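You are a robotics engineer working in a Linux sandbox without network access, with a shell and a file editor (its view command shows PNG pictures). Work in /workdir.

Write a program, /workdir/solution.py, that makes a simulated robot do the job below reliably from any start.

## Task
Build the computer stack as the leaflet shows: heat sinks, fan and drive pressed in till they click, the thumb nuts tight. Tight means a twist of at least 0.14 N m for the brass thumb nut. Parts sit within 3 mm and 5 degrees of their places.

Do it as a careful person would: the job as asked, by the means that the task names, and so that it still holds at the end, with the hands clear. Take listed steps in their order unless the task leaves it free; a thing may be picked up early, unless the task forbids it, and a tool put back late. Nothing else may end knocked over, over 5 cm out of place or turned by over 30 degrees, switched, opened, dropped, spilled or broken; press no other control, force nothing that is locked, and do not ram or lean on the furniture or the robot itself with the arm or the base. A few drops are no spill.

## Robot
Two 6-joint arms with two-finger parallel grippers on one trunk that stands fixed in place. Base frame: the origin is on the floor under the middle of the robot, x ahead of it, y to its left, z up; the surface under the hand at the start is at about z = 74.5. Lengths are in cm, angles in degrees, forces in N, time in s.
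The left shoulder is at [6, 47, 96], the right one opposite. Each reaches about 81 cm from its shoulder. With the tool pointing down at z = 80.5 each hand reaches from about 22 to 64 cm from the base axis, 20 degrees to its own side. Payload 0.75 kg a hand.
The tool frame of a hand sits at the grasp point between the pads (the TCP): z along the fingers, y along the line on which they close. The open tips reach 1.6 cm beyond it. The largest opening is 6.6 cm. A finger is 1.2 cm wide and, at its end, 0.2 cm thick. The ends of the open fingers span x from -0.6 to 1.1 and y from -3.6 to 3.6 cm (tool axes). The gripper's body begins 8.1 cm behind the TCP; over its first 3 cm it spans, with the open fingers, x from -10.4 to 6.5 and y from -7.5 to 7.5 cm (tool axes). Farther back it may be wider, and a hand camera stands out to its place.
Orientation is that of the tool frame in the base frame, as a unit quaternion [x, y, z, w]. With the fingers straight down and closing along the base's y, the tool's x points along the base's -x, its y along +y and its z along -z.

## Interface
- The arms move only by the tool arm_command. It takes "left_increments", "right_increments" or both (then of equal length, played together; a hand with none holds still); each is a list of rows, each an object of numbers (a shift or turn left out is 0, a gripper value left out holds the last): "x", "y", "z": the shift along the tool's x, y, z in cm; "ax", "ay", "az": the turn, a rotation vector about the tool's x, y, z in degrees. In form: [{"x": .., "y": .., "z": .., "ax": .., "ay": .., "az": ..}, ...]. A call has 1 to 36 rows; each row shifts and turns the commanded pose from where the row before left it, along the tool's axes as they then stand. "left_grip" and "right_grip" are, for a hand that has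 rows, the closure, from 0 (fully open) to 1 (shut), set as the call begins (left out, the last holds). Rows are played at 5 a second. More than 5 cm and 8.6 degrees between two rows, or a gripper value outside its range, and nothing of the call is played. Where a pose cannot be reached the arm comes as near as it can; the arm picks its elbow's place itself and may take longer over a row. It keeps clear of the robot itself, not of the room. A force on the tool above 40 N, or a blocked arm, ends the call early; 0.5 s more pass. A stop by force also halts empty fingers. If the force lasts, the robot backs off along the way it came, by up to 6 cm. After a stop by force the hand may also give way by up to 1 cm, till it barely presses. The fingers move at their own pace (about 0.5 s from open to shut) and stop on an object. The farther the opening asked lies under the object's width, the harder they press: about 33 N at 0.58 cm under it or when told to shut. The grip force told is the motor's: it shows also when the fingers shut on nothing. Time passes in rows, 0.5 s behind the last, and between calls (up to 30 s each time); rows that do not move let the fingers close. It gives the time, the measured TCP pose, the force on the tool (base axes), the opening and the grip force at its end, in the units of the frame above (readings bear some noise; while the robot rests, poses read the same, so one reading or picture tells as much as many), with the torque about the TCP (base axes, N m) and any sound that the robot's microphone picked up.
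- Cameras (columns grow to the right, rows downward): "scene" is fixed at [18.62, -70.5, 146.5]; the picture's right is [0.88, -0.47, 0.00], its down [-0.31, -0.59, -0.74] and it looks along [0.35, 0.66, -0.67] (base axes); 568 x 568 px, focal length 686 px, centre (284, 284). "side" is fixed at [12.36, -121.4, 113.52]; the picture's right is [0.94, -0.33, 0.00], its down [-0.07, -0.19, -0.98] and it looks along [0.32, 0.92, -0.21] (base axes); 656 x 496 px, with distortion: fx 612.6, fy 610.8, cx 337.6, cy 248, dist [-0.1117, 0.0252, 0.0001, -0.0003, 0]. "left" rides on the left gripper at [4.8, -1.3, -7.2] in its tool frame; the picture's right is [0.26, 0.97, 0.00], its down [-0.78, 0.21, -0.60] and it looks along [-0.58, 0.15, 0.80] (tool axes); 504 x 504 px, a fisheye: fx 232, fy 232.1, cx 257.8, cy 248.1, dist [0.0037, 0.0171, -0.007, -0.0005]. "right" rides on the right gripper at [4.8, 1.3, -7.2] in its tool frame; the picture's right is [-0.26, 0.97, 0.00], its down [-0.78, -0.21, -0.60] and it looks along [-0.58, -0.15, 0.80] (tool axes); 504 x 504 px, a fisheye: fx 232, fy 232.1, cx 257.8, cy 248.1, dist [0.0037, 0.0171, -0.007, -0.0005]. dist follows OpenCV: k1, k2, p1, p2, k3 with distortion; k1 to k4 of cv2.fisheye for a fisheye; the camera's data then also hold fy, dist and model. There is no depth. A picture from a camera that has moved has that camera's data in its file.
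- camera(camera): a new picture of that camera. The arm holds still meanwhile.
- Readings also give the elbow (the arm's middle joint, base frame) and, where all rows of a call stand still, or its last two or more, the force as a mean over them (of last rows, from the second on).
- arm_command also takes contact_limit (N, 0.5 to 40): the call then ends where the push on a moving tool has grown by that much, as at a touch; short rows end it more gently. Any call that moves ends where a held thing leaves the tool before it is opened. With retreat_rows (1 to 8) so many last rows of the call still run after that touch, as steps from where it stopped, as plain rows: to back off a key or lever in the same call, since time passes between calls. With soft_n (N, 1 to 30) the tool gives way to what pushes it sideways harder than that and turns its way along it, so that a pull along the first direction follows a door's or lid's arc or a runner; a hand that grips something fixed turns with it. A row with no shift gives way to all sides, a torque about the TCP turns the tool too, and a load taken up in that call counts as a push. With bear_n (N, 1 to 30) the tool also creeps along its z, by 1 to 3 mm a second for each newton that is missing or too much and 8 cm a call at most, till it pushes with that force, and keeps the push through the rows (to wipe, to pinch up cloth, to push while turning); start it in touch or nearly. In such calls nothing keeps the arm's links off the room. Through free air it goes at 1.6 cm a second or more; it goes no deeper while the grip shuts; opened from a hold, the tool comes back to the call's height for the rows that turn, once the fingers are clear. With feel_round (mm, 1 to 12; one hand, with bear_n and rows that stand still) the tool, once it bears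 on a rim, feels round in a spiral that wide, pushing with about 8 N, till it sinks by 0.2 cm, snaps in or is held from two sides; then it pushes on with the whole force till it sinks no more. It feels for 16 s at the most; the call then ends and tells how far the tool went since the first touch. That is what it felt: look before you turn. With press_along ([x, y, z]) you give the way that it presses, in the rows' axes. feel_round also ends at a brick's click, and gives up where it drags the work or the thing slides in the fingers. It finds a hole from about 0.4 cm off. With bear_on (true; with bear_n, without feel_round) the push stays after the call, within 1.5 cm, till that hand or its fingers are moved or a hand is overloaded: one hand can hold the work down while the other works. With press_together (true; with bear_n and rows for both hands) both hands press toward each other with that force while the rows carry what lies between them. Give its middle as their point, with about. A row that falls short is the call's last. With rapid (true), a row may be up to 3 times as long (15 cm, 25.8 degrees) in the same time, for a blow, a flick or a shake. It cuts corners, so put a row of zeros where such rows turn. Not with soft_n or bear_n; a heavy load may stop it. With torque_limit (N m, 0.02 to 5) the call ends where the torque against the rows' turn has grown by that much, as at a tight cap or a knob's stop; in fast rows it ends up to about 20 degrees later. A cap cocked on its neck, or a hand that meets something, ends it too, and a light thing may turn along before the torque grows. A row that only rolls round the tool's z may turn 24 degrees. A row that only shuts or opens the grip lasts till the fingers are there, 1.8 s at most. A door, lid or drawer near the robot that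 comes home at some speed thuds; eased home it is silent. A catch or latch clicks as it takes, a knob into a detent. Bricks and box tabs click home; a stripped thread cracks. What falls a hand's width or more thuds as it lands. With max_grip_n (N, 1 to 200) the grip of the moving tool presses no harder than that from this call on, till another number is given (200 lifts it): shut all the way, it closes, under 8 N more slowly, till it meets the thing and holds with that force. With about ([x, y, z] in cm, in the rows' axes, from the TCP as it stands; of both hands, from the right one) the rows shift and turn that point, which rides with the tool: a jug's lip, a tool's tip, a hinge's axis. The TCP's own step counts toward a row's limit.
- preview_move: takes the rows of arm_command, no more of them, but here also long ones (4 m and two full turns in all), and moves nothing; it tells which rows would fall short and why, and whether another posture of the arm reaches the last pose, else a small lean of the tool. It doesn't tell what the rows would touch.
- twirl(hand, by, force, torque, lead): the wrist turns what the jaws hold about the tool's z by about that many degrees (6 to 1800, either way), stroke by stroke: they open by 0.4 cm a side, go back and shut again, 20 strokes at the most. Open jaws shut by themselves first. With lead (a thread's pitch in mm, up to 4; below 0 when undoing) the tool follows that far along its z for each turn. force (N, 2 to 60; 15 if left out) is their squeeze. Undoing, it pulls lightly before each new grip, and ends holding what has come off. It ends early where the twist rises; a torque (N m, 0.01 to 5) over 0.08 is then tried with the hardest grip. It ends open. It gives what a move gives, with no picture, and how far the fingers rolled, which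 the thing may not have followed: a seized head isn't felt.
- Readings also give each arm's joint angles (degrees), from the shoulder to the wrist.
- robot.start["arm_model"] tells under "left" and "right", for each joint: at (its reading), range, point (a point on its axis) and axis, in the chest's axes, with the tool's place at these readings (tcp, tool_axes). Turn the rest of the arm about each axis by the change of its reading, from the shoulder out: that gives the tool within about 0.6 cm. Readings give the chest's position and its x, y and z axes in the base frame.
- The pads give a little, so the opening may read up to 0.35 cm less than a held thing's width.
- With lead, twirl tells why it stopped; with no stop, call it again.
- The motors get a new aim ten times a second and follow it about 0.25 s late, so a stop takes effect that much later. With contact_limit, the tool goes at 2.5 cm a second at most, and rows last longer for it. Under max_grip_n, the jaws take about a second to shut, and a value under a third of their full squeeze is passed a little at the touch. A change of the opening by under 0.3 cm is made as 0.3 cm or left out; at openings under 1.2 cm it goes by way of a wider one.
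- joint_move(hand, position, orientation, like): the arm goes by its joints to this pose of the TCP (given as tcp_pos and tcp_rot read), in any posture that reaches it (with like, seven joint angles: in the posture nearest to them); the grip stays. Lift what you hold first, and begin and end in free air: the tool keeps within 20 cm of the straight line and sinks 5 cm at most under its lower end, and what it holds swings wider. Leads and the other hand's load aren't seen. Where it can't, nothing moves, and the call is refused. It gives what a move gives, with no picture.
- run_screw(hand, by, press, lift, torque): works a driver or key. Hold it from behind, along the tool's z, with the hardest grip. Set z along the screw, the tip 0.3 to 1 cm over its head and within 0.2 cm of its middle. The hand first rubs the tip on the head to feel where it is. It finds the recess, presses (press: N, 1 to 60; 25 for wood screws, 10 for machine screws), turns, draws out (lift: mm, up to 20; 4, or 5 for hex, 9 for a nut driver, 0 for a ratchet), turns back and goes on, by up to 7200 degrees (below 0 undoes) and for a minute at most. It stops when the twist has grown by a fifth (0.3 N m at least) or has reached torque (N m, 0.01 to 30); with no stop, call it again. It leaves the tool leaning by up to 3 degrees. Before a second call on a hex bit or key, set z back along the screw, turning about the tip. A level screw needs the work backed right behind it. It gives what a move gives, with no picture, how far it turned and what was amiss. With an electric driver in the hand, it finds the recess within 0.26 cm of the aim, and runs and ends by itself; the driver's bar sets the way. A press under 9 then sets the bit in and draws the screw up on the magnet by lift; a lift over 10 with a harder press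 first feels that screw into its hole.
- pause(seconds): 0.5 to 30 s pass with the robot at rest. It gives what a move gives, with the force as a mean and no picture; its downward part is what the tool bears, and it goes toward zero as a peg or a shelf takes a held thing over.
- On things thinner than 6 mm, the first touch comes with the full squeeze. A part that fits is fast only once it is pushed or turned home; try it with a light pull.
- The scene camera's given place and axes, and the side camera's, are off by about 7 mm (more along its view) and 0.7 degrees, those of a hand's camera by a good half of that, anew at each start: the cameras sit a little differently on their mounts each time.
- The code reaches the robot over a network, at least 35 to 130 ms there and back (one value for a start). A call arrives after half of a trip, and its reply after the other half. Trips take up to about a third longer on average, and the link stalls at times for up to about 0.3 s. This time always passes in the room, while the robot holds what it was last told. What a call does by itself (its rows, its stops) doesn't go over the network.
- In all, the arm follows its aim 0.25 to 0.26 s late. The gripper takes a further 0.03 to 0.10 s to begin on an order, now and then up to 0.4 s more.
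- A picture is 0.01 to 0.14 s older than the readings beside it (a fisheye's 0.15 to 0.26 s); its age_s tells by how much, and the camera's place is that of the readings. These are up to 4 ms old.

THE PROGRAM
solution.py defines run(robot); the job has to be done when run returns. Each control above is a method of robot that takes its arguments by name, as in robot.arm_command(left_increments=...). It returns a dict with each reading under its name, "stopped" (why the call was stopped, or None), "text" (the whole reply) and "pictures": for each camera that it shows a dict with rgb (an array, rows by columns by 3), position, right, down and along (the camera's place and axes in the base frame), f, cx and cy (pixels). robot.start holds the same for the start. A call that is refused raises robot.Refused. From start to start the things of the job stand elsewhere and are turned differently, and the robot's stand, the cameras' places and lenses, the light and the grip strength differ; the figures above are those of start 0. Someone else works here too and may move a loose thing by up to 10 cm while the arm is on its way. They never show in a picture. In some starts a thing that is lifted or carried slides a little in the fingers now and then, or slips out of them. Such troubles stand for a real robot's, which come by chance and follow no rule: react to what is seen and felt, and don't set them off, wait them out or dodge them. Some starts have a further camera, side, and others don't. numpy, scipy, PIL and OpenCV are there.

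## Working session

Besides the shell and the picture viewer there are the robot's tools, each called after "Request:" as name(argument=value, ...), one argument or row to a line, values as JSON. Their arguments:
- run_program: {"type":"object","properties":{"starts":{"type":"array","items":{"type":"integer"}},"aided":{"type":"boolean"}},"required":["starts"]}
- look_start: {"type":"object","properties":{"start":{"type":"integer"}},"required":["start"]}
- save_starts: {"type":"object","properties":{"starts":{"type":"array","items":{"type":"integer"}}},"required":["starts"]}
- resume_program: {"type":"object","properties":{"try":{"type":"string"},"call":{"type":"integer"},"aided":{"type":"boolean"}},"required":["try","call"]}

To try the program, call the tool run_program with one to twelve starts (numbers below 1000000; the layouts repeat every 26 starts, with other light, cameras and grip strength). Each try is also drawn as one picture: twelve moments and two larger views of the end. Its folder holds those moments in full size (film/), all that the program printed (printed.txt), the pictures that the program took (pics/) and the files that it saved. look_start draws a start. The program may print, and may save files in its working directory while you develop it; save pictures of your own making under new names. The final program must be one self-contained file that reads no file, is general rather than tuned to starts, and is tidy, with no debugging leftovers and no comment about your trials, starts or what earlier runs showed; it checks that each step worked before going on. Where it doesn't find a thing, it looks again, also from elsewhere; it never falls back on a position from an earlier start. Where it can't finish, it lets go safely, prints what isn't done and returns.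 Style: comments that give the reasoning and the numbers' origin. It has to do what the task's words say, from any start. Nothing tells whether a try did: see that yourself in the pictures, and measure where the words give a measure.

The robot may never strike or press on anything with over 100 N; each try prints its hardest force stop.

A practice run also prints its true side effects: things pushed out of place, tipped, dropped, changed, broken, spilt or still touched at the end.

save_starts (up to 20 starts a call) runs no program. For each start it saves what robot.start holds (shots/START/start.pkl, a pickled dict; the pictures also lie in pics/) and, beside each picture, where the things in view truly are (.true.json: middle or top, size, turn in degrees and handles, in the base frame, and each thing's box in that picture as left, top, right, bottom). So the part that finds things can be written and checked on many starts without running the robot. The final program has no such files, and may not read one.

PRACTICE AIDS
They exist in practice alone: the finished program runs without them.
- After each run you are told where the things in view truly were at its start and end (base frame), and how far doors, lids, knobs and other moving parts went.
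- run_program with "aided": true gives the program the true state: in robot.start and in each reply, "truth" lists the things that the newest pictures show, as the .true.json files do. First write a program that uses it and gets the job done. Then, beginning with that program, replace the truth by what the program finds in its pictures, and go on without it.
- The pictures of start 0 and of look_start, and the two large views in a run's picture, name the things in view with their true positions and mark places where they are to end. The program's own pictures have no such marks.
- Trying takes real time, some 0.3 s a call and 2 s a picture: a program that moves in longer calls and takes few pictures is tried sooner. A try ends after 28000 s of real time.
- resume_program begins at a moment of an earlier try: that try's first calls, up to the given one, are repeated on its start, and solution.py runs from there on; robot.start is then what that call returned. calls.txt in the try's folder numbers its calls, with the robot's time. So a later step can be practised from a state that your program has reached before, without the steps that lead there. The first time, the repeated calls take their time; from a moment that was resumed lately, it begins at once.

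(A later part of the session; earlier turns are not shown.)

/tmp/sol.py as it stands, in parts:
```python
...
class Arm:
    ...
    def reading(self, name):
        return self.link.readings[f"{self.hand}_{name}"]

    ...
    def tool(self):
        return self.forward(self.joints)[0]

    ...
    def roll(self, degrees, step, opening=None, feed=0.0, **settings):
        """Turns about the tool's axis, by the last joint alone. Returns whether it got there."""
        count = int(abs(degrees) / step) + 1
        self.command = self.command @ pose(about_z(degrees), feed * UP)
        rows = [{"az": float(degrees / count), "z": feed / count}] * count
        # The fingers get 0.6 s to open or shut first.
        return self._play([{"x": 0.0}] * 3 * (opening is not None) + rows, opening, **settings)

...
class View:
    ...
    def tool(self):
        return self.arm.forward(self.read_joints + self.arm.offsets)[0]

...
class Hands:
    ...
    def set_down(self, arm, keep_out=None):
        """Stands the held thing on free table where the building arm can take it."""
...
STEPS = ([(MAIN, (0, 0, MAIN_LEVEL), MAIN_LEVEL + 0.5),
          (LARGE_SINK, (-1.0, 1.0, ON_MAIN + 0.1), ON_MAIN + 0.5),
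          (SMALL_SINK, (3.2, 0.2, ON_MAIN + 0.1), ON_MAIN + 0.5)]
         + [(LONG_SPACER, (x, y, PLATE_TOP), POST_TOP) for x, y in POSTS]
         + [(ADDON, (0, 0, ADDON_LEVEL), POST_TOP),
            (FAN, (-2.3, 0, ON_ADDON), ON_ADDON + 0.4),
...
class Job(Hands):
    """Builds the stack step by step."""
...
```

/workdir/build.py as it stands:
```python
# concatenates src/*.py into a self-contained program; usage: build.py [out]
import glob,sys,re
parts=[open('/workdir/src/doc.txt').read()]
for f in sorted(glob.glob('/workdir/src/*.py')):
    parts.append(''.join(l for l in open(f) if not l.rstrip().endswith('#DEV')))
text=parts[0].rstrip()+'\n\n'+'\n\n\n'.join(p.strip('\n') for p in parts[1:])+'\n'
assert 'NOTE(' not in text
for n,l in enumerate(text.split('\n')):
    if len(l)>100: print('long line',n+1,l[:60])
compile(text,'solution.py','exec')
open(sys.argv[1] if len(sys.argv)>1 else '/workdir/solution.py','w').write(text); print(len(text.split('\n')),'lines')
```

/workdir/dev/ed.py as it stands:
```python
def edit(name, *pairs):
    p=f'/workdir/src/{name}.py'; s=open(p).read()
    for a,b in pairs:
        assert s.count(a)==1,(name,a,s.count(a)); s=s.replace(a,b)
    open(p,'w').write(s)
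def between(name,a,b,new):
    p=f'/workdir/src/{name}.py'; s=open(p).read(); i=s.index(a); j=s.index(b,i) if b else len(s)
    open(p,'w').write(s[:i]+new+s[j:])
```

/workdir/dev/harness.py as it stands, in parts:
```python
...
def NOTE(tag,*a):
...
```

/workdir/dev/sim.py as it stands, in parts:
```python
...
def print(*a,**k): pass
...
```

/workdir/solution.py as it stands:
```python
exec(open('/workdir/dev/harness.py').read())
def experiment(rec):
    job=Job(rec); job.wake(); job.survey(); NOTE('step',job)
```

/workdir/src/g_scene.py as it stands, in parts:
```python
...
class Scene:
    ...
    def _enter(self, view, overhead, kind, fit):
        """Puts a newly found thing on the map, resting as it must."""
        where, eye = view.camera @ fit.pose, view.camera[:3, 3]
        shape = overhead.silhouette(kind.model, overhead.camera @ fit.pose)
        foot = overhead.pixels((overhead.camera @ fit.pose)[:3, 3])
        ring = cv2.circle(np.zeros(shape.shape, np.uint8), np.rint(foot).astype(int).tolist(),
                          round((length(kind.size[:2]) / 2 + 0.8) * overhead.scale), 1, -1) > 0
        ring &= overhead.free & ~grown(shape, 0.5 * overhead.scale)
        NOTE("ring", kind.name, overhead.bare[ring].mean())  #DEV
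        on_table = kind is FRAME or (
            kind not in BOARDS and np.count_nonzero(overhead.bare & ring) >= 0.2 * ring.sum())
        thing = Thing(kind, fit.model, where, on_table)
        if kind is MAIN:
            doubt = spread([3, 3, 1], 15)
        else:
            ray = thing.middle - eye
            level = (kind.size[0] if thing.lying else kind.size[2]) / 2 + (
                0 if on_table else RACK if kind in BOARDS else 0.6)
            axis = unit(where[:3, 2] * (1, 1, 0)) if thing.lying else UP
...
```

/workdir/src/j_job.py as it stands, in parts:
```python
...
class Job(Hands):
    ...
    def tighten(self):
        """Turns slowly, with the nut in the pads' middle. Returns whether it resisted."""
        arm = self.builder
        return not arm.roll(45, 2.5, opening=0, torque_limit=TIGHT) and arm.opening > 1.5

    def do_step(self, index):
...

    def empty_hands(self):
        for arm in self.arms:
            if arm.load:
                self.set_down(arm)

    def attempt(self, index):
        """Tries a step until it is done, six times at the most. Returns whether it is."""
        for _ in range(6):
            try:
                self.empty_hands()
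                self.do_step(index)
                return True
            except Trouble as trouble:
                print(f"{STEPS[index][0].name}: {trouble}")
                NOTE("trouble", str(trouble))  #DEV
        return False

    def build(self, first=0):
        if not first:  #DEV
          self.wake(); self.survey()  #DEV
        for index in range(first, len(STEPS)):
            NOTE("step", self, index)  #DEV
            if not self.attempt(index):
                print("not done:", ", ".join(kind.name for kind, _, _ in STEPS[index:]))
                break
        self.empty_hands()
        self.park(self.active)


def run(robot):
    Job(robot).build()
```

View /workdir/v/a.png

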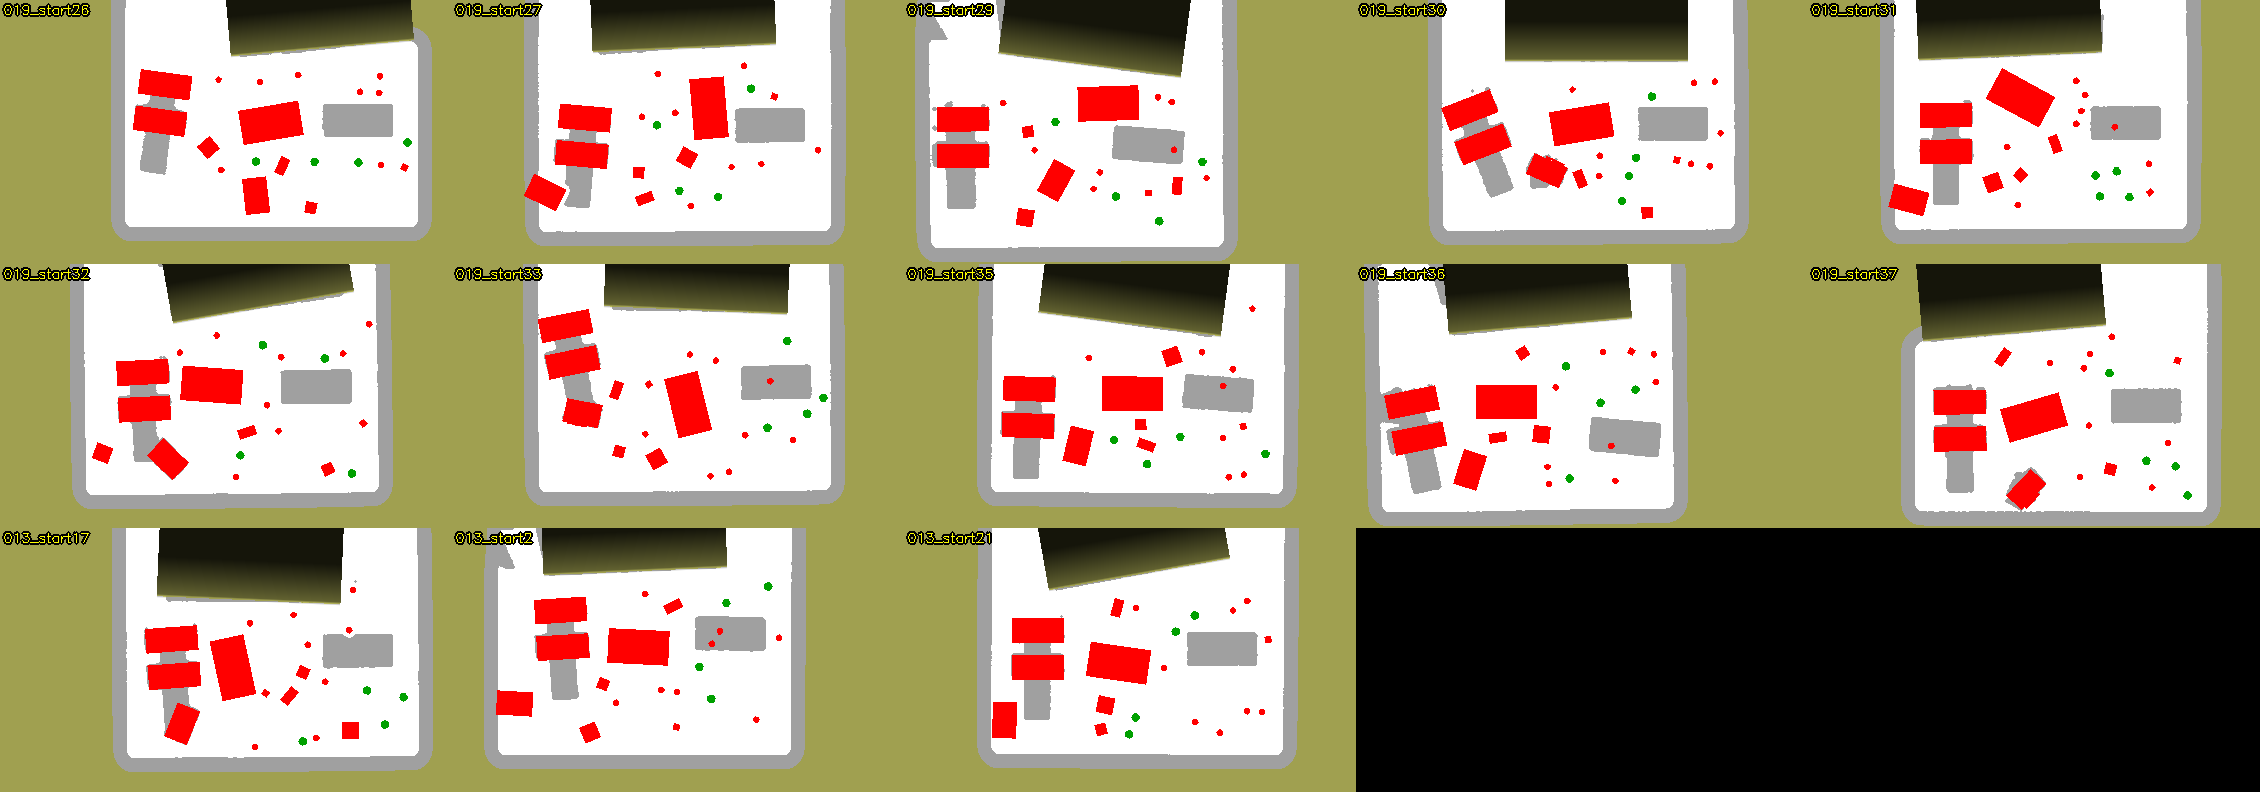

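```bash
cd /workdir; cat > /tmp/e.py <<'E'
exec(open('/workdir/dev/ed.py').read())
edit('g_scene',('>= 0.2 * ring.sum()','>= 0.08 * ring.sum()'),('        NOTE("ring", kind.name, overhead.bare[ring].mean())  #DEV\n',''))
between('j_job','    def empty_hands(self):',None,'''    def empty_hands(self):
        for arm in self.arms:
            if arm.load:
                self.set_down(arm)

    def attempt(self, name, action, *arguments):
        """Tries an action with empty hands, six times at the most. Returns whether it worked."""
        for _ in range(6):
            try:
                self.empty_hands()
                action(*arguments)
                return True
            except Trouble as trouble:
                print(f"{name}: {trouble}")
                NOTE("trouble", str(trouble))  #DEV
        return False

    def build(self, done=0):
        ready = self.attempt("waking", self.wake) and self.attempt("looking round", self.survey)
        self.carry_on(ready, done)  #DEV
    def carry_on(self, ready, done):  #DEV
        while ready and done < len(STEPS):
            NOTE("step", self, done)  #DEV
            ready = self.attempt(STEPS[done][0].name, self.do_step, done)
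            done += ready
        NOTE("step", self, done)  #DEV
        for arm in self.arms:
            self.attempt("parking", self.park, arm)
        if done < len(STEPS):
            print("not done:", ", ".join(kind.name for kind, _, _ in STEPS[done:]))


def run(robot):
    Job(robot).build()
''')
edit('j_job',('''        return not arm.roll(45, 2.5, opening=0, torque_limit=TIGHT) and arm.opening > 1.5
''','''        done = arm.roll(45, 2.5, opening=0, torque_limit=TIGHT)
        NOTE("gap", "tighten", done, arm.tool[:3, 3], arm.reading("joint angles")[-1], arm.reading("wrist_torque")[2], arm.opening)  #DEV
        return not done and arm.opening > 1.5
'''))
E
python /tmp/e.py; python build.py /tmp/sol.py; echo "exec(open('/workdir/dev/harness.py').read())" > solution.py
```

```text
long line 1303         rounds = (part_guesses(kind, blob, visible, lying) f
2407 lines
```

Request:
run_program(
  starts=[38,40,43,45,48,30],
  aided=true,
)

```text
start 38: the program ran to its end; ended at 350 s after 205 calls; force stops 0; side effects: none; picture: runs/020_start38/film.png
truly, at the start (base frame, cm): stack frame middle [44.7, 6.2, 78.2], turned -179.0 degrees; main board middle [32.4, 22.3, 75.4], turned 69.0 degrees; add-on board middle [52.2, 36.8, 76.2], turned -86.0 degrees; vented top panel middle [61.4, 37.5, 75.8], turned -86.0 degrees; long spacer middle [27.1, -12.4, 76.0], turned -17.0 degrees; short spacer middle [35.0, -13.3, 75.6], turned -39.0 degrees; long spacer middle [29.5, 1.3, 76.0], turned 147.0 degrees; short spacer middle [35.1, -16.8, 75.6], turned 67.0 degrees; long spacer middle [32.2, 5.5, 76.0], turned -133.0 degrees; short spacer middle [52.7, 16.6, 75.6], turned -141.0 degrees; long spacer middle [58.4, 6.7, 76.0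], turned -112.0 degrees; short spacer middle [55.2, 11.2, 75.6], turned -18.0 degrees; large heat sink middle [61.9, 12.9, 75.3], turned -18.0 degrees; small heat sink middle [46.7, 17.8, 75.2], turned -37.0 degrees; small fan middle [44.6, 23.5, 75.1], turned -8.0 degrees; finned drive middle [41.4, 15.7, 75.1], turned 17.0 degrees
truly, at the end (base frame, cm): stack frame middle [39.8, 6.7, 78.2], turned -159.0 degrees; main board middle [39.8, 6.7, 77.1], turned -159.0 degrees; add-on board middle [52.2, 36.8, 76.2], turned -86.0 degrees; vented top panel middle [61.4, 37.5, 75.8], turned -86.0 degrees; long spacer middle [27.1, -12.4, 76.0], turned -17.0 degrees; short spacer middle [35.0, -13.3, 75.6], turned -39.0 degrees; long spacer middle [29.5, 1.3, 76.0], turned 147.0 degrees; short spacer middle [35.1, -16.8, 75.6], turned 67.0 degrees; long spacer middle [29.1, 12.8, 76.0], turned -132.0 degrees; short spacer middle [52.7, 16.6, 75.6], turned -141.0 degrees; long spacer middle [58.4, 6.7, 76.0], turned -112.0 degrees; short spacer middle [55.2, 11.2, 75.6], turned -18.0 degrees; large heat sink middle [41.1, 6.1, 77.3], turned -68.0 degrees; small heat sink middle [36.9, 5.3, 77.3], turned 21.0 degrees; small fan middle [44.6, 23.5, 75.1], turned -8.0 degrees; finned drive middle [41.4, 15.7, 75.1], turned 17.0 degrees
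small heat sink: the small heat sink didn't click
small heat sink: the small heat sink didn't click
small heat sink: the small heat sink didn't click
small heat sink: the small heat sink didn't click
small heat sink: the small heat sink didn't click
small heat sink: the small heat sink didn't click
not done: small heat sink, long spacer, long spacer, long spacer, long spacer, add-on board, fan, drive, short spacer, short spacer, short spacer, short spacer, top panel, thumb nut, thumb nut, thumb nut, thumb nut
calls 206 sim 350 real 291 cpu 71 mem 265

start 40: the program ran to its end; ended at 991 s after 653 calls; force stops 0; side effects: none; picture: runs/020_start40/film.png
truly, at the start (base frame, cm): stack frame middle [36.7, 8.0, 78.2], turned 105.0 degrees; main board middle [28.2, 28.1, 76.8], turned 0.0 degrees; add-on board middle [39.9, 31.1, 76.2], turned -89.0 degrees; vented top panel middle [49.1, 31.2, 75.8], turned -89.0 degrees; long spacer middle [53.9, -0.1, 76.0], turned -70.0 degrees; short spacer middle [37.4, -3.0, 75.6], turned 22.0 degrees; long spacer middle [27.5, 8.1, 76.0], turned 164.0 degrees; short spacer middle [61.7, -22.3, 75.6], turned -85.0 degrees; long spacer middle [49.3, -0.3, 76.0], turned 105.0 degrees; short spacer middle [37.4, -10.1, 75.6], turned 119.0 degrees; long spacer middle [38.8, -29.0, 76.0], turned -36.0 degrees; short spacer middle [44.8, -16.5, 76.2], turned 132.0 degrees; large heat sink middle [32.3, -18.5, 75.3], turned 138.0 degrees; small heat sink middle [25.6, -27.4, 75.2], turned 108.0 degrees; small fan middle [53.3, 5.4, 75.1], turned -170.0 degrees; finned drive middle [52.5, 17.0, 75.1], turned 20.0 degrees
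truly, at the end (base frame, cm): stack frame middle [36.8, 8.0, 78.2], turned 105.0 degrees; main board middle [36.7, 8.0, 77.1], turned 105.0 degrees; add-on board middle [36.7, 8.0, 79.1], turned 105.0 degrees; vented top panel middle [49.1, 31.2, 75.8], turned -89.0 degrees; long spacer middle [33.1, 12.8, 77.1], turned 114.0 degrees; short spacer middle [37.4, -3.0, 75.6], turned 22.0 degrees; long spacer middle [40.4, 3.2, 77.1], turned -165.0 degrees; short spacer middle [61.7, -22.3, 75.6], turned -85.0 degrees; long spacer middle [36.1, 2.0, 77.1], turned 105.0 degrees; short spacer middle [37.4, -10.1, 75.6], turned 119.0 degrees; long spacer middle [37.4, 13.9, 77.1], turned 122.0 degrees; short spacer middle [44.8, -16.5, 76.2], turned 132.0 degrees; large heat sink middle [36.0, 6.8, 77.3], turned 15.0 degrees; small heat sink middle [35.7, 11.1, 77.2], turned 105.0 degrees; small fan middle [37.3, 5.7, 79.4], turned -165.0 degrees; finned drive middle [27.3, 4.1, 75.1], turned -91.0 degrees
drive: the fingers missed the drive
drive: the drive has slid in the fingers
drive: the drive couldn't be taken upright
drive: the drive couldn't be taken upright
drive: the drive couldn't be taken upright
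drive: the drive has slid in the fingers
not done: drive, short spacer, short spacer, short spacer, short spacer, top panel, thumb nut, thumb nut, thumb nut, thumb nut
calls 654 sim 991 real 733 cpu 163 mem 265

start 43: the program ran to its end; ended at 1946 s after 1104 calls; force stops 0; side effects: none; picture: runs/020_start43/film.png
truly, at the start (base frame, cm): stack frame middle [47.2, 8.6, 78.2], turned -168.0 degrees; main board middle [33.3, 21.3, 76.6], turned 158.0 degrees; add-on board middle [45.3, 23.2, 76.2], turned -86.0 degrees; vented top panel middle [54.5, 23.8, 75.8], turned -86.0 degrees; long spacer middle [27.4, 3.2, 76.0], turned -76.0 degrees; short spacer middle [43.5, -14.4, 75.6], turned 121.0 degrees; long spacer middle [66.3, -21.4, 76.0], turned -179.0 degrees; short spacer middle [58.2, 4.3, 75.6], turned 122.0 degrees; long spacer middle [52.7, -10.1, 76.0], turned 141.0 degrees; short spacer middle [29.5, -12.1, 75.6], turned 159.0 degrees; long spacer middle [60.2, -6.6, 76.0], turned 32.0 degrees; short spacer middle [56.3, -20.5, 75.6], turned 144.0 degrees; large heat sink middle [45.9, -8.9, 75.3], turned 155.0 degrees; small heat sink middle [40.7, 0.4, 75.2], turned 58.0 degrees; small fan middle [31.2, -20.5, 75.1], turned -1.0 degrees; finned drive middle [39.9, -5.4, 75.1], turned -130.0 degrees
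truly, at the end (base frame, cm): stack frame middle [41.6, 13.5, 78.2], turned -178.0 degrees; main board middle [41.5, 13.5, 77.1], turned -178.0 degrees; add-on board middle [41.5, 13.5, 79.1], turned -178.0 degrees; vented top panel middle [41.5, 13.6, 81.1], turned -178.0 degrees; long spacer middle [47.0, 16.0, 77.1], turned -103.0 degrees; short spacer middle [47.0, 16.0, 79.8], turned -175.0 degrees; long spacer middle [36.0, 11.1, 77.1], turned 124.0 degrees; short spacer middle [47.2, 11.6, 79.8], turned 156.0 degrees; long spacer middle [35.9, 15.4, 77.1], turned 27.0 degrees; short spacer middle [35.9, 15.4, 79.8], turned 27.0 degrees; long spacer middle [47.2, 11.6, 77.1], turned 21.0 degrees; short spacer middle [36.0, 11.1, 79.8], turned 62.0 degrees; large heat sink middle [42.6, 12.5, 77.3], turned -178.0 degrees; small heat sink middle [38.3, 13.1, 77.2], turned -178.0 degrees; small fan middle [43.8, 13.6, 79.4], turned 92.0 degrees; finned drive middle [38.8, 13.4, 79.4], turned -177.0 degrees
small heat sink: the fingers missed the small heat sink
drive: the drive couldn't be taken upright
drive: the drive couldn't be taken upright
calls 1105 sim 1946 real 1461 cpu 228 mem 267

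start 45: the program ran to its end; ended at 286 s after 159 calls; force stops 0; side effects: none; picture: runs/020_start45/film.png
truly, at the start (base frame, cm): stack frame middle [41.2, 17.3, 78.2], turned -127.0 degrees; main board middle [47.8, 30.4, 76.4], turned -2.0 degrees; add-on board middle [40.0, 43.5, 76.2], turned -85.0 degrees; vented top panel middle [49.2, 44.4, 75.8], turned -85.0 degrees; long spacer middle [48.9, -3.6, 76.6], turned 79.0 degrees; short spacer middle [54.7, -7.2, 75.2], turned -81.0 degrees; long spacer middle [38.9, -5.0, 76.0], turned -164.0 degrees; short spacer middle [32.7, -13.4, 75.6], turned -136.0 degrees; long spacer middle [56.9, -11.9, 76.0], turned -126.0 degrees; short spacer middle [56.0, 16.3, 75.6], turned -80.0 degrees; long spacer middle [37.2, -0.1, 76.0], turned 83.0 degrees; short spacer middle [55.0, 21.8, 75.6], turned 91.0 degrees; large heat sink middle [33.1, 29.1, 75.3], turned 30.0 degrees; small heat sink middle [28.9, -13.8, 75.2], turned -48.0 degrees; small fan middle [55.5, 29.5, 75.1], turned 44.0 degrees; finned drive middle [45.5, 31.6, 75.1], turned -79.0 degrees
truly, at the end (base frame, cm): stack frame middle [41.2, 17.3, 78.2], turned -126.0 degrees; main board middle [41.1, 17.3, 77.1], turned -126.0 degrees; add-on board middle [40.0, 43.5, 76.2], turned -85.0 degrees; vented top panel middle [49.2, 44.4, 75.8], turned -85.0 degrees; long spacer middle [48.9, -3.6, 76.6], turned 79.0 degrees; short spacer middle [54.7, -7.2, 75.2], turned -81.0 degrees; long spacer middle [38.9, -5.0, 76.0], turned -164.0 degrees; short spacer middle [32.7, -13.4, 75.6], turned -136.0 degrees; long spacer middle [56.9, -11.9, 76.0], turned -126.0 degrees; short spacer middle [56.0, 16.3,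 75.6], turned -80.0 degrees; long spacer middle [37.2, -0.1, 76.0], turned 83.0 degrees; short spacer middle [55.0, 21.8, 75.6], turned 91.0 degrees; large heat sink middle [42.5, 17.5, 77.3], turned 54.0 degrees; small heat sink middle [39.4, 14.6, 77.3], turned 54.0 degrees; small fan middle [55.5, 29.5, 75.1], turned 44.0 degrees; finned drive middle [45.5, 31.7, 75.1], turned -79.0 degrees
small heat sink: the small heat sink isn't where it was
small heat sink: the small heat sink didn't click
small heat sink: the small heat sink didn't click
small heat sink: the small heat sink didn't click
small heat sink: the small heat sink didn't click
small heat sink: the small heat sink didn't click
not done: small heat sink, long spacer, long spacer, long spacer, long spacer, add-on board, fan, drive, short spacer, short spacer, short spacer, short spacer, top panel, thumb nut, thumb nut, thumb nut, thumb nut
calls 160 sim 286 real 244 cpu 52 mem 263

start 48: the program ran to its end; ended at 2006 s after 1156 calls; force stops 0; side effects: none; picture: runs/020_start48/film.png
truly, at the start (base frame, cm): stack frame middle [52.5, 15.8, 78.2], turned -114.0 degrees; main board middle [39.0, 43.2, 76.2], turned 97.0 degrees; add-on board middle [50.7, 37.6, 76.2], turned -94.0 degrees; vented top panel middle [59.9, 36.9, 75.8], turned -94.0 degrees; long spacer middle [41.3, -24.5, 76.0], turned 154.0 degrees; short spacer middle [28.6, 5.3, 75.6], turned 75.0 degrees; long spacer middle [47.2, -5.3, 76.6], turned 41.0 degrees; short spacer middle [33.8, -25.8, 75.6], turned 26.0 degrees; long spacer middle [49.0, 4.1, 76.0], turned 75.0 degrees; short spacer middle [63.9, 2.2, 75.6], turned -162.0 degrees; long spacer middle [40.5, -21.2, 76.0], turned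 78.0 degrees; short spacer middle [63.4, -14.2, 75.6], turned 143.0 degrees; large heat sink middle [40.0, 26.6, 75.3], turned -40.0 degrees; small heat sink middle [39.2, -5.5, 75.2], turned -126.0 degrees; small fan middle [41.2, 8.4, 75.1], turned 53.0 degrees; finned drive middle [59.6, 0.2, 75.1], turned -17.0 degrees
truly, at the end (base frame, cm): stack frame middle [48.2, 18.3, 78.2], turned -134.0 degrees; main board middle [48.2, 18.3, 77.1], turned -134.0 degrees; add-on board middle [48.2, 18.3, 79.1], turned -134.0 degrees; vented top panel middle [48.2, 18.3, 81.1], turned -134.0 degrees; long spacer middle [50.5, 23.8, 77.1], turned -44.0 degrees; short spacer middle [50.5, 23.9, 79.8], turned -85.0 degrees; long spacer middle [45.9, 12.8, 77.1], turned 24.0 degrees; short spacer middle [42.7, 15.8, 79.8], turned -48.0 degrees; long spacer middle [53.6, 20.8, 77.1], turned -176.0 degrees; short spacer middle [45.9, 12.8, 79.8], turned 62.0 degrees; long spacer middle [42.8, 15.8, 77.1], turned 18.0 degrees; short spacer middle [53.6, 20.8, 79.8], turned -128.0 degrees; large heat sink middle [49.6, 18.3, 77.3], turned 46.0 degrees; small heat sink middle [46.1, 15.8, 77.2], turned -44.0 degrees; small fan middle [49.8, 19.9, 79.4], turned -134.0 degrees; finned drive middle [46.3, 16.3, 79.4], turned -135.0 degrees
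small heat sink: the small heat sink didn't click
small heat sink: the small heat sink didn't click
small heat sink: the small heat sink didn't click
small heat sink: the small heat sink didn't click
small heat sink: the small heat sink didn't click
drive: the fingers missed the drive
drive: the drive couldn't be taken upright
short spacer: the fingers missed the short spacer
calls 1157 sim 2006 real 1520 cpu 231 mem 310

start 30: the program ran to its end; ended at 362 s after 195 calls; force stops 0; side effects: none; picture: runs/020_start30/film.png
truly, at the start (base frame, cm): stack frame middle [51.1, 10.3, 78.2], turned 99.0 degrees; main board middle [39.9, 19.0, 76.5], turned 66.0 degrees; add-on board middle [46.3, 35.0, 76.2], turned -69.0 degrees; vented top panel middle [54.9, 38.3, 75.8], turned -69.0 degrees; long spacer middle [61.4, -17.8, 76.0], turned 40.0 degrees; short spacer middle [43.3, 5.8, 75.6], turned 61.0 degrees; long spacer middle [38.2, 6.0, 76.0], turned -27.0 degrees; short spacer middle [40.5, -21.6, 75.6], turned -61.0 degrees; long spacer middle [59.8, 12.6, 76.0], turned 85.0 degrees; short spacer middle [61.7, -23.0, 75.6], turned 85.0 degrees; long spacer middle [41.1, -16.9, 76.0], turned 42.0 degrees; short spacer middle [48.7, -24.3, 75.6], turned -96.0 degrees; large heat sink middle [29.0, -5.9, 75.3], turned 3.0 degrees; small heat sink middle [42.1, -13.4, 75.2], turned -106.0 degrees; small fan middle [37.6, 21.0, 75.1], turned -86.0 degrees; finned drive middle [37.5, 10.8, 75.1], turned -68.0 degrees
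truly, at the end (base frame, cm): stack frame middle [50.0, 16.5, 78.2], turned 71.0 degrees; main board middle [49.9, 16.5, 77.1], turned 71.0 degrees; add-on board middle [46.3, 35.0, 76.2], turned -69.0 degrees; vented top panel middle [54.9, 38.3, 75.8], turned -69.0 degrees; long spacer middle [61.4, -17.8, 76.0], turned 40.0 degrees; short spacer middle [43.3, 5.8, 75.6], turned 61.0 degrees; long spacer middle [38.2, 6.0, 76.0], turned -27.0 degrees; short spacer middle [40.5, -21.6, 75.6], turned -61.0 degrees; long spacer middle [59.8, 12.6, 76.0], turned 85.0 degrees; short spacer middle [61.7, -23.0, 75.6], turned 85.0 degrees; long spacer middle [41.1, -16.9, 76.0], turned 42.0 degrees; short spacer middle [48.7, -24.3, 75.6], turned -96.0 degrees; large heat sink middle [48.7, 15.9, 77.3], turned 161.0 degrees; small heat sink middle [50.8, 19.6, 77.3], turned -109.0 degrees; small fan middle [37.6, 21.0, 75.1], turned -86.0 degrees; finned drive middle [37.5, 10.8, 75.1], turned -68.0 degrees
small heat sink: the small heat sink didn't click
small heat sink: the small heat sink didn't click
small heat sink: the small heat sink didn't click
small heat sink: the small heat sink didn't click
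small heat sink: the small heat sink didn't click
small heat sink: the small heat sink didn't click
not done: small heat sink, long spacer, long spacer, long spacer, long spacer, add-on board, fan, drive, short spacer, short spacer, short spacer, short spacer, top panel, thumb nut, thumb nut, thumb nut, thumb nut
calls 196 sim 362 real 296 cpu 65 mem 263
```

```bash
cd /workdir; awk '/step 2/{p=1} p' runs/020_start38/notes.txt | grep -v " track " | cut -c1-210 | head -75
```

```text
126 t235 step 2
127 t238 move left [ 0.03  0.36 -0.12] 0.00 [1.9, -0.8, 3.1] 6.61
128 t238 nudged drive sup 0.74 exp 102 sur 4 [-0.07 -0.2  -0.08][-0.   0.2 -0.3]
128 t238 grasp left small heat sink [46.79 18.32 75.22] 0.47 0.11
129 t240 move left [0.04 0.01 0.02] 0.00 [-4.8, 3.8, 2.5] 2.59
130 t241 move left [-0.08  0.06 -0.19] 0.00 [1.4, -1.2, 3.7] 2.59
131 t242 move left [ 0.05 -0.02  0.14] 0.00 [-3.8, 3.1, 4.3] 2.59
132 t243 closed 1.29 1.40 [-0.   -0.04  0.02][ 0.1  0.  -0.1] True
133 t245 move left [-0.11  0.15  0.07] 0.00 [4.6, -2.9, -5.1] 1.29
134 t245 load small heat sink sup 0.59 exp 27 sur 0 [-0.02  0.03 -0.01][ 0.1 -0.3  0. ] [0.39 0.03 2.51]
134 t245 seat small heat sink 4.62
135 t250 move left [-0.03 -0.12  0.05] 0.00 [-7.3, 11.2, 0.1] 1.29
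136 t250 load small heat sink sup 0.62 exp 27 sur 0 [ 0.01 -0.01  0.02][-0.2  0.  -0. ] [0.4  0.03 2.53]
137 t252 move left [-0.06 -0.13 -0.03] 0.00 [9.9, -12.3, -1.3] 1.29
138 t254 move left [-0.04 -0.04  0.18] 0.00 [1.8, -2.8, 3.0] 1.29
139 t254 load small heat sink sup 0.69 exp 27 sur 0 [ 0.01  0.02 -0.02][0.2 0.2 0.1] [0.42 0.04 2.51]
140 t256 move left [-0.01  0.07 -0.07] 0.00 [-7.3, 9.6, 3.2] 1.29
141 t257 move left [ 0.08 -0.09  0.19] 0.00 [-2.4, 4.0, 2.5] 1.29
142 t258 move left [ 0.08 -0.09  0.16] 0.00 [1.2, -0.6, 2.4] 1.29
143 t259 move left [ 0.02 -0.08  0.09] 0.00 [3.2, -4.4, 1.9] 1.29
144 t260 move left [-0.03 -0.05  0.03] 0.00 [4.6, -5.2, 0.0] 1.29
144 t260 settle 4 0.06 [-0.03 -0.05  0.03]
145 t262 move left [-0.07  0.   -0.02] 5 [2.2, -2.0, 12.3] 1.29
145 t262 gap small heat sink -0.02 0.30
146 t262 move left [ 0.02 -0.05  0.01] 0.00 [2.9, -4.3, 4.5] 1.29
148 t266 move left [-0.06  0.18 -0.36] 0.00 [-0.5, 0.5, -5.6] 2.27
150 t267 nudged drive sup 0.62 exp 63 sur 1 [ 0.1   0.34 -0.01][-0.   0.   2.3]
150 t267 check small heat sink sup 0.82 exp 30 sur 1 [-0.08 -0.    0.09][ 0.3 -0.2 -0.4]
151 t269 move left [-0.1  -0.01  0.01] 0.00 [-7.6, 9.3, -0.3] 0.00
152 t271 move left [-0.13 -0.03 -0.13] 0.00 [0.2, -1.5, 3.7] 0.00
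153 t273 move left [-0.39 -0.1  -0.12] 12 [1.2, -3.3, 16.8] 0.00
153 t273 gap press -0.12 12 [1.2, -3.3, 16.8]
154 t274 move left [-0.4  -0.11 -0.12] 20 [2.7, -5.5, 17.2] 0.00
154 t274 gap press -0.12 20 [2.7, -5.5, 17.2]
155 t276 move left [-0.43 -0.11 -0.13] 26 [-6.7, 7.1, 20.8] 0.00
155 t276 gap press -0.13 26 [-6.7, 7.1, 20.8]
156 t277 move left [-0.44 -0.11 -0.12] 31 [-6.8, 6.1, 20.7] 0.00
156 t277 gap press -0.12 31 [-6.8, 6.1, 20.7]
157 t278 move left [-0.42 -0.14 -0.16] 36 [2.3, -5.2, 28.7] 0.00
157 t278 gap press -0.16 36 [2.3, -5.2, 28.7]
158 t281 move left [-0.06  0.03 -0.36] 0.00 [0.4, -0.6, -5.2] 0.00
158 t281 trouble the small heat sink didn't click
159 t281 check small heat sink sup 0.79 exp 32 sur 1 [-0.08 -0.04  0.12][ 0.3 -0.2 -0.6]
160 t283 move left [-0.02 -0.02 -0.26] 0.00 [4.0, -4.1, -3.9] 0.00
161 t285 move left [-0.08  0.1  -0.02] 0.00 [0.2, -1.9, 4.2] 0.00
162 t286 move left [-0.31  0.01 -0.08] 12 [-10.1, 12.7, 16.3] 0.00
162 t286 gap press -0.08 12 [-10.1, 12.7, 16.3]
163 t287 move left [-0.32  0.   -0.09] 20 [-3.5, 2.6, 15.4] 0.00
163 t287 gap press -0.09 20 [-3.5, 2.6, 15.4]
164 t289 move left [-0.32 -0.02 -0.1 ] 26 [-0.4, 0.4, 21.5] 0.00
164 t289 gap press -0.10 26 [-0.4, 0.4, 21.5]
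165 t290 move left [-0.32 -0.01 -0.11] 31 [-3.2, 2.8, 21.9] 0.00
165 t290 gap press -0.11 31 [-3.2, 2.8, 21.9]
166 t291 move left [-0.32 -0.01 -0.11] 36 [-2.6, 1.3, 25.1] 0.00
166 t291 gap press -0.11 36 [-2.6, 1.3, 25.1]
167 t294 move left [ 0.06  0.08 -0.27] 0.00 [0.7, -2.5, -5.9] 0.00
167 t294 trouble the small heat sink didn't click
168 t294 check small heat sink sup 0.84 exp 30 sur 0 [-0.07 -0.    0.07][ 0.2 -0.1  0. ]
169 t295 move left [ 0.13  0.01 -0.19] 0.00 [9.7, -12.3, -2.4] 0.00
170 t297 move left [-0.03  0.12 -0.02] 0.00 [1.8, -2.5, 2.9] 0.00
171 t299 move left [-0.09  0.05 -0.01] 12 [-5.9, 7.1, 14.7] 0.00
171 t299 gap press -0.01 12 [-5.9, 7.1, 14.7]
172 t300 move left [-0.12  0.06 -0.03] 20 [1.9, -2.5, 16.0] 0.00
172 t300 gap press -0.03 20 [1.9, -2.5, 16.0]
173 t301 move left [-0.18  0.02 -0.07] 26 [2.0, -2.7, 19.8] 0.00
173 t301 gap press -0.07 26 [2.0, -2.7, 19.8]
174 t302 move left [-0.29 -0.01 -0.08] 31 [-3.9, 4.4, 22.2] 0.00
174 t302 gap press -0.08 31 [-3.9, 4.4, 22.2]
175 t303 move left [-0.29 -0.01 -0.09] 36 [-1.2, 0.9, 26.0] 0.00
175 t303 gap press -0.09 36 [-1.2, 0.9, 26.0]
176 t306 move left [ 0.01 -0.11 -0.1 ] 0.00 [0.4, -1.2, -6.3] 0.00
176 t306 trouble the small heat sink didn't click
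177 t306 check small heat sink sup 0.83 exp 32 sur 1 [-0.11  0.    0.11][ 0.3 -0.3 -0.3]
178 t307 move left [ 0.01 -0.06 -0.07] 0.00 [10.3, -13.8, -2.1] 0.00
179 t309 move left [ 0.   -0.07  0.09] 0.00 [1.0, -2.7, 2.8] 0.00
```

```bash
cd /workdir; for s in 38 40 43 45 48 30; do echo == $s; grep -E "gap press|snap|heard|gap (large|small|fan|drive)" runs/020_start$s/notes.txt | awk '/gap press/{if($5!=36&&0)next; printf "[%s %s F%s]",$5,$6,$9; next} {print ""; print substr($0,1,110)}' | cut -c1-330 | grep -v '^$'; done
```

```text
== 38
117 t222 gap large heat sink 0.24 0.30
125 t233 call arm_command None heard: snap
[0.08 12 F18.3]]
145 t262 gap small heat sink -0.02 0.30
[-0.12 12 F16.8]][-0.12 20 F17.2]][-0.13 26 F20.8]][-0.12 31 F20.7]][-0.16 36 F28.7]][-0.08 12 F16.3]][-0.09 20 F15.4]][-0.10 26 F21.5]][-0.11 31 F21.9]][-0.11 36 F25.1]][-0.01 12 F14.7]][-0.03 20 F16.0]][-0.07 26 F19.8]][-0.08 31 F22.2]][-0.09 36 F26.0]][-0.09 12 F14.6]][-0.10 20 F15.4]][-0.10 26 F17.7]][-0.11 31 F23.3]][-0.12 
== 40
89 t179 gap large heat sink 0.15 0.30
97 t189 call arm_command None heard: snap
[0.04 12 F16.4]]
135 t250 gap small heat sink 0.01 0.30
143 t262 call arm_command None heard: snap
[-0.07 12 F20.5]]
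343 t583 gap fan 0.31 0.30
349 t589 gap fan 0.33 0.30
355 t596 gap fan 0.07 0.30
[0.04 12 F18.2]]
364 t606 call arm_command None heard: snap
[-0.05 20 F18.3]]
== 43
100 t194 gap large heat sink 0.15 0.30
[0.16 12 F17.7]]
109 t206 call arm_command None heard: snap
[0.05 20 F23.1]]
134 t244 gap small heat sink 0.03 0.30
[-0.17 12 F15.2]][-0.16 20 F12.8]][-0.18 26 F16.8]]
145 t260 call arm_command None heard: snap
[-0.21 31 F17.7]]
357 t636 gap fan 0.06 0.30
[0.01 12 F18.4]][0.01 20 F20.2]]
367 t648 call arm_command None heard: snap
[-0.06 26 F21.8]]
531 t874 gap drive 0.06 0.30
[0.03 12 F14.7]][0.02 20 F15.4]]
541 t886 call arm_command None heard: snap
[-0.05 26 F20.8]]
== 45
76 t150 gap large heat sink 0.14 0.30
[0.14 12 F16.2]]
85 t162 call arm_command None heard: snap
[0.07 20 F20.1]]
108 t206 gap small heat sink 0.01 0.30
[-0.17 12 F13.0]][-0.17 20 F8.8]][-0.17 26 F11.8]][-0.18 31 F15.9]][-0.24 36 F21.2]][-0.14 12 F16.3]][-0.12 20 F8.4]][-0.14 26 F12.9]][-0.14 31 F14.6]][-0.18 36 F18.1]][-0.14 12 F16.3]][-0.13 20 F7.1]][-0.11 26 F11.2]][-0.14 31 F17.3]][-0.20 36 F19.1]][-0.12 12 F12.9]][-0.12 20 F10.0]][-0.12 26 F11.8]][-0.14 31 F17.0]][-0.16 36 
== 48
90 t196 gap large heat sink 0.36 0.30
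98 t204 gap large heat sink 0.19 0.30
[0.17 12 F16.6]]
107 t216 call arm_command None heard: snap
[0.08 20 F19.7]]
145 t278 gap small heat sink -0.05 0.30
[-0.11 12 F15.4]][-0.13 20 F14.2]][-0.15 26 F14.8]][-0.18 31 F27.0]][-0.18 36 F23.7]][-0.10 12 F12.8]][-0.09 20 F12.0]][-0.11 26 F16.5]][-0.13 31 F18.7]][-0.20 36 F24.4]][-0.09 12 F14.9]][-0.08 20 F11.1]][-0.11 26 F17.6]][-0.12 31 F18.8]][-0.13 36 F23.5]][-0.09 12 F12.4]][-0.07 20 F10.5]][-0.10 26 F14.1]][-0.12 31 F19.0]][-0.16 
202 t360 call arm_command None heard: snap
[-0.20 36 F22.0]]
463 t752 gap fan -0.01 0.30
[0.04 12 F17.0]][0.03 20 F17.9]]
473 t764 call arm_command None heard: snap
[-0.07 26 F22.1]]
566 t906 gap drive -0.24 0.30
574 t916 call arm_command None heard: snap
[-0.04 12 F16.5]]
== 30
88 t191 gap large heat sink 0.16 0.30
96 t201 call arm_command None heard: snap
[0.05 12 F15.9]]
135 t271 gap small heat sink 0.07 0.30
[-0.10 12 F13.5]][-0.10 20 F14.7]][-0.10 26 F12.5]][-0.11 31 F18.5]][-0.13 36 F24.3]][-0.12 12 F12.5]][-0.11 20 F11.6]][-0.12 26 F12.9]][-0.15 31 F19.1]][-0.15 36 F21.0]][-0.14 12 F13.8]][-0.13 20 F10.2]][-0.14 26 F15.8]][-0.13 31 F15.7]][-0.15 36 F22.0]][-0.12 12 F12.1]][-0.13 20 F9.8]][-0.14 26 F15.8]][-0.16 31 F18.1]][-0.20 3
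```

```bash
cd /workdir; awk '/step 9/{p=1} p' runs/020_start40/notes.txt | grep -v -E " (move) " | grep -v -E "track (long|short|thumb|top|frame)" | cut -c1-170 | head -60; cat dev/fm.py
```

```text
365 t608 step 9
367 t614 nudged drive sup 0.74 exp 102 sur 3 [-0.62  0.06 -0.07][0.  0.  1.3]
367 t614 track drive sup 0.74 exp 102 sur 3 True
367 t614 grasp left drive [53.07 16.83 75.04] 0.08 0.12
370 t618 closed 5.41 4.20 [0. 0. 0.][0. 0. 0.] False
373 t622 trouble the fingers missed the drive
375 t624 track drive sup 0.62 exp 102 sur 3 True
375 t624 grasp left drive [53.05 16.85 75.02] 0.08 0.14
379 t629 closed 4.08 4.20 [ 0.03 -0.05  0.06][ 0.2  0.2 -0.1] True
381 t631 load drive sup 0.70 exp 76 sur 0 [ 0.04 -0.    0.02][-0.2 -0.6  0. ] [0.24 0.01 2.41]
381 t631 seat drive 1.56
384 t645 load drive sup 0.78 exp 74 sur 2 [0.25 0.03 0.23][ 0.3 -6.2 -0.1] [0.23 0.03 2.65]
384 t645 trouble the drive has slid in the fingers
386 t649 load drive sup 0.80 exp 76 sur 0 [ 0.01 -0.01 -0.01][ 0.   0.  -0.1] [0.24 0.02 2.64]
386 t649 rest left drive [26.5  7.  74.5] 0.11
394 t659 track drive sup 0.64 exp 102 sur 4 True
394 t659 grasp left drive [26.49  6.9  75.08] 0.00 0.03
398 t665 closed 4.08 4.20 [ 0.01 -0.03  0.05][-0.   0.1 -0.1] True
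400 t666 load drive sup 0.75 exp 74 sur 2 [0.27 0.03 0.06][ 0.3 -7.5 -0.2] [0.18 0.02 2.33]
402 t668 load drive sup 0.84 exp 75 sur 0 [ 0.   -0.01 -0.01][-0.2  0.1  0. ] [0.19 0.02 2.32]
402 t668 rest left drive [26.5  7.  74.5] 0.08
410 t679 track drive sup 0.60 exp 102 sur 4 True
410 t679 grasp left drive [26.61  6.61 75.08] 0.00 0.03
414 t685 closed 4.08 4.20 [ 0.16 -0.04  0.  ][0.1 0.5 0.1] True
416 t687 load drive sup 0.75 exp 73 sur 2 [0.33 0.03 0.05][ 0.3 -7.2 -0.5] [0.17 0.01 2.35]
418 t689 load drive sup 0.82 exp 75 sur 0 [ 0.   -0.01 -0.01][-0.2  0.1  0.1] [0.18 0.01 2.34]
418 t689 rest left drive [26.5  7.  74.5] 0.09
426 t698 track drive sup 0.57 exp 102 sur 1 True
426 t698 grasp left drive [26.62  6.62 75.09] 0.00 0.02
430 t705 closed 4.08 4.20 [0.14 0.07 0.03][0.1 0.  0. ] True
432 t706 load drive sup 0.74 exp 76 sur 2 [0.3  0.04 0.12][ 0.7 -7.7 -0.1] [-0.06  0.01  2.5 ]
434 t708 load drive sup 0.82 exp 76 sur 0 [ 0.   -0.01 -0.01][-0.2 -0.   0.1] [-0.05  0.01  2.49]
434 t708 rest left drive [26.5  7.  74.5] 0.07
442 t718 track drive sup 0.59 exp 102 sur 2 True
442 t718 grasp left drive [26.56  6.8  75.09] 0.00 0.03
446 t724 closed 4.08 4.20 [0.04 0.04 0.02][-0.1  0.   0.1] True
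448 t726 load drive sup 0.74 exp 75 sur 2 [0.21 0.03 0.06][ 0.4 -7.4 -0.4] [0.17 0.01 2.38]
450 t728 load drive sup 0.82 exp 75 sur 0 [ 0.01 -0.01 -0.01][-0.2 -0.1  0.1] [0.17 0.01 2.37]
450 t728 rest left drive [26.5  7.  74.5] 0.09
456 t736 trouble the drive couldn't be taken upright
458 t738 track drive sup 0.60 exp 102 sur 2 True
458 t738 grasp left drive [26.53  6.85 75.08] 0.00 0.03
462 t743 closed 4.08 4.20 [0.04 0.03 0.  ][-0.1  0.1  0.1] True
464 t745 load drive sup 0.74 exp 74 sur 2 [0.27 0.03 0.01][ 0.6 -7.4 -0.3] [0.23 0.01 2.29]
466 t747 load drive sup 0.83 exp 74 sur 0 [ 0.   -0.01 -0.  ][-0.2 -0.1  0. ] [0.24 0.01 2.29]
466 t747 rest left drive [26.5  7.  74.5] 0.10
474 t757 track drive sup 0.56 exp 102 sur 1 True
474 t757 grasp left drive [26.56  6.86 75.09] 0.00 0.02
478 t763 closed 4.08 4.20 [ 0.09 -0.   -0.  ][-0.   0.3 -0.1] True
480 t764 load drive sup 0.78 exp 71 sur 1 [0.33 0.05 0.04][ 0.7 -8.6 -0.5] [0.09 0.02 2.32]
482 t767 load drive sup 0.81 exp 68 sur 0 [ 0.01  0.   -0.01][-0.3 -0.   0. ] [0.09 0.03 2.31]
482 t767 rest left drive [26.5  7.  74.5] 0.10
490 t777 track drive sup 0.51 exp 102 sur 0 True
490 t777 grasp left drive [26.44  6.93 75.09] 0.00 0.01
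494 t784 closed 4.08 4.20 [ 0.   -0.01  0.04][-0.   0.1  0.4] True
496 t786 load drive sup 0.76 exp 73 sur 2 [0.19 0.04 0.04][ 0.6 -7.3  0.3] [0.29 0.02 2.25]
498 t788 load drive sup 0.80 exp 75 sur 0 [ 0.   -0.02 -0.01][-0.3  0.  -0. ] [0.3  0.01 2.25]
498 t788 rest left drive [26.5  7.  74.5] 0.09
506 t798 track drive sup 0.59 exp 102 sur 1 True
506 t798 grasp left drive [26.61  6.79 75.09] 0.00 0.03
# fm.py cols glob...  -> montage of fits pictures
import sys,glob,cv2,numpy as np
from pathlib import Path
sys.path.insert(0,'/workdir'); from mont import mont
F=[f for g in sys.argv[2:] for f in sorted(glob.glob('/workdir/runs/'+g))]
c=int(sys.argv[1]); k=1500/c/300
cv2.imwrite('/workdir/v/a.png',mont([cv2.resize(cv2.imread(f),None,fx=min(k,1),fy=min(k,1),interpolation=cv2.INTER_AREA) for f in F[:c*6]],c)); print(len(F))
```

```bash
cd /workdir; cat dev/pv.py; ls runs/020_start40/fits | grep drive | head -8; python dev/fm.py 4 '020_start40/fits/038*drive*' '020_start40/fits/040*drive*'; cp v/a.png v/b.png; python dev/pv.py 020_start40 3 500 75 367:257,230 375:257,230 394:257,230 381:257,270 384:257,270 400:257,270
```

```text
# pv.py run cols size halfbox n[:x,y]...  -> crops of logged pictures (by call number)
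import sys,pickle,cv2,numpy as np
sys.path.insert(0,'/workdir'); from mont import mont
log=pickle.load(open(f'/workdir/runs/{sys.argv[1]}/log.pkl','rb')); cols,size,half=map(int,sys.argv[2:5]); ims=[]
for a in sys.argv[5:]:
    n,*c=a.split(':'); p=list(log[int(n)][2]['pictures'].values())[0]['rgb']
    im=cv2.imdecode(p,1) if p.ndim<3 else p[...,::-1]
    x,y=map(int,c[0].split(',')) if c else (252,252); s=size/2/half
    im=cv2.warpAffine(np.ascontiguousarray(im),np.array([[s,0,-(x-half)*s],[0,s,-(y-half)*s]]),(size,size),flags=cv2.INTER_CUBIC)
    cv2.putText(im,n,(3,14),0,.5,(0,255,255),1); ims.append(im)
cv2.imwrite('/workdir/v/a.png',mont(ims,cols))
0381_load_drive.jpg
0384_load_drive.jpg
0386_load_drive.jpg
0400_load_drive.jpg
0402_load_drive.jpg
0416_load_drive.jpg
0418_load_drive.jpg
0432_load_drive.jpg
5
```

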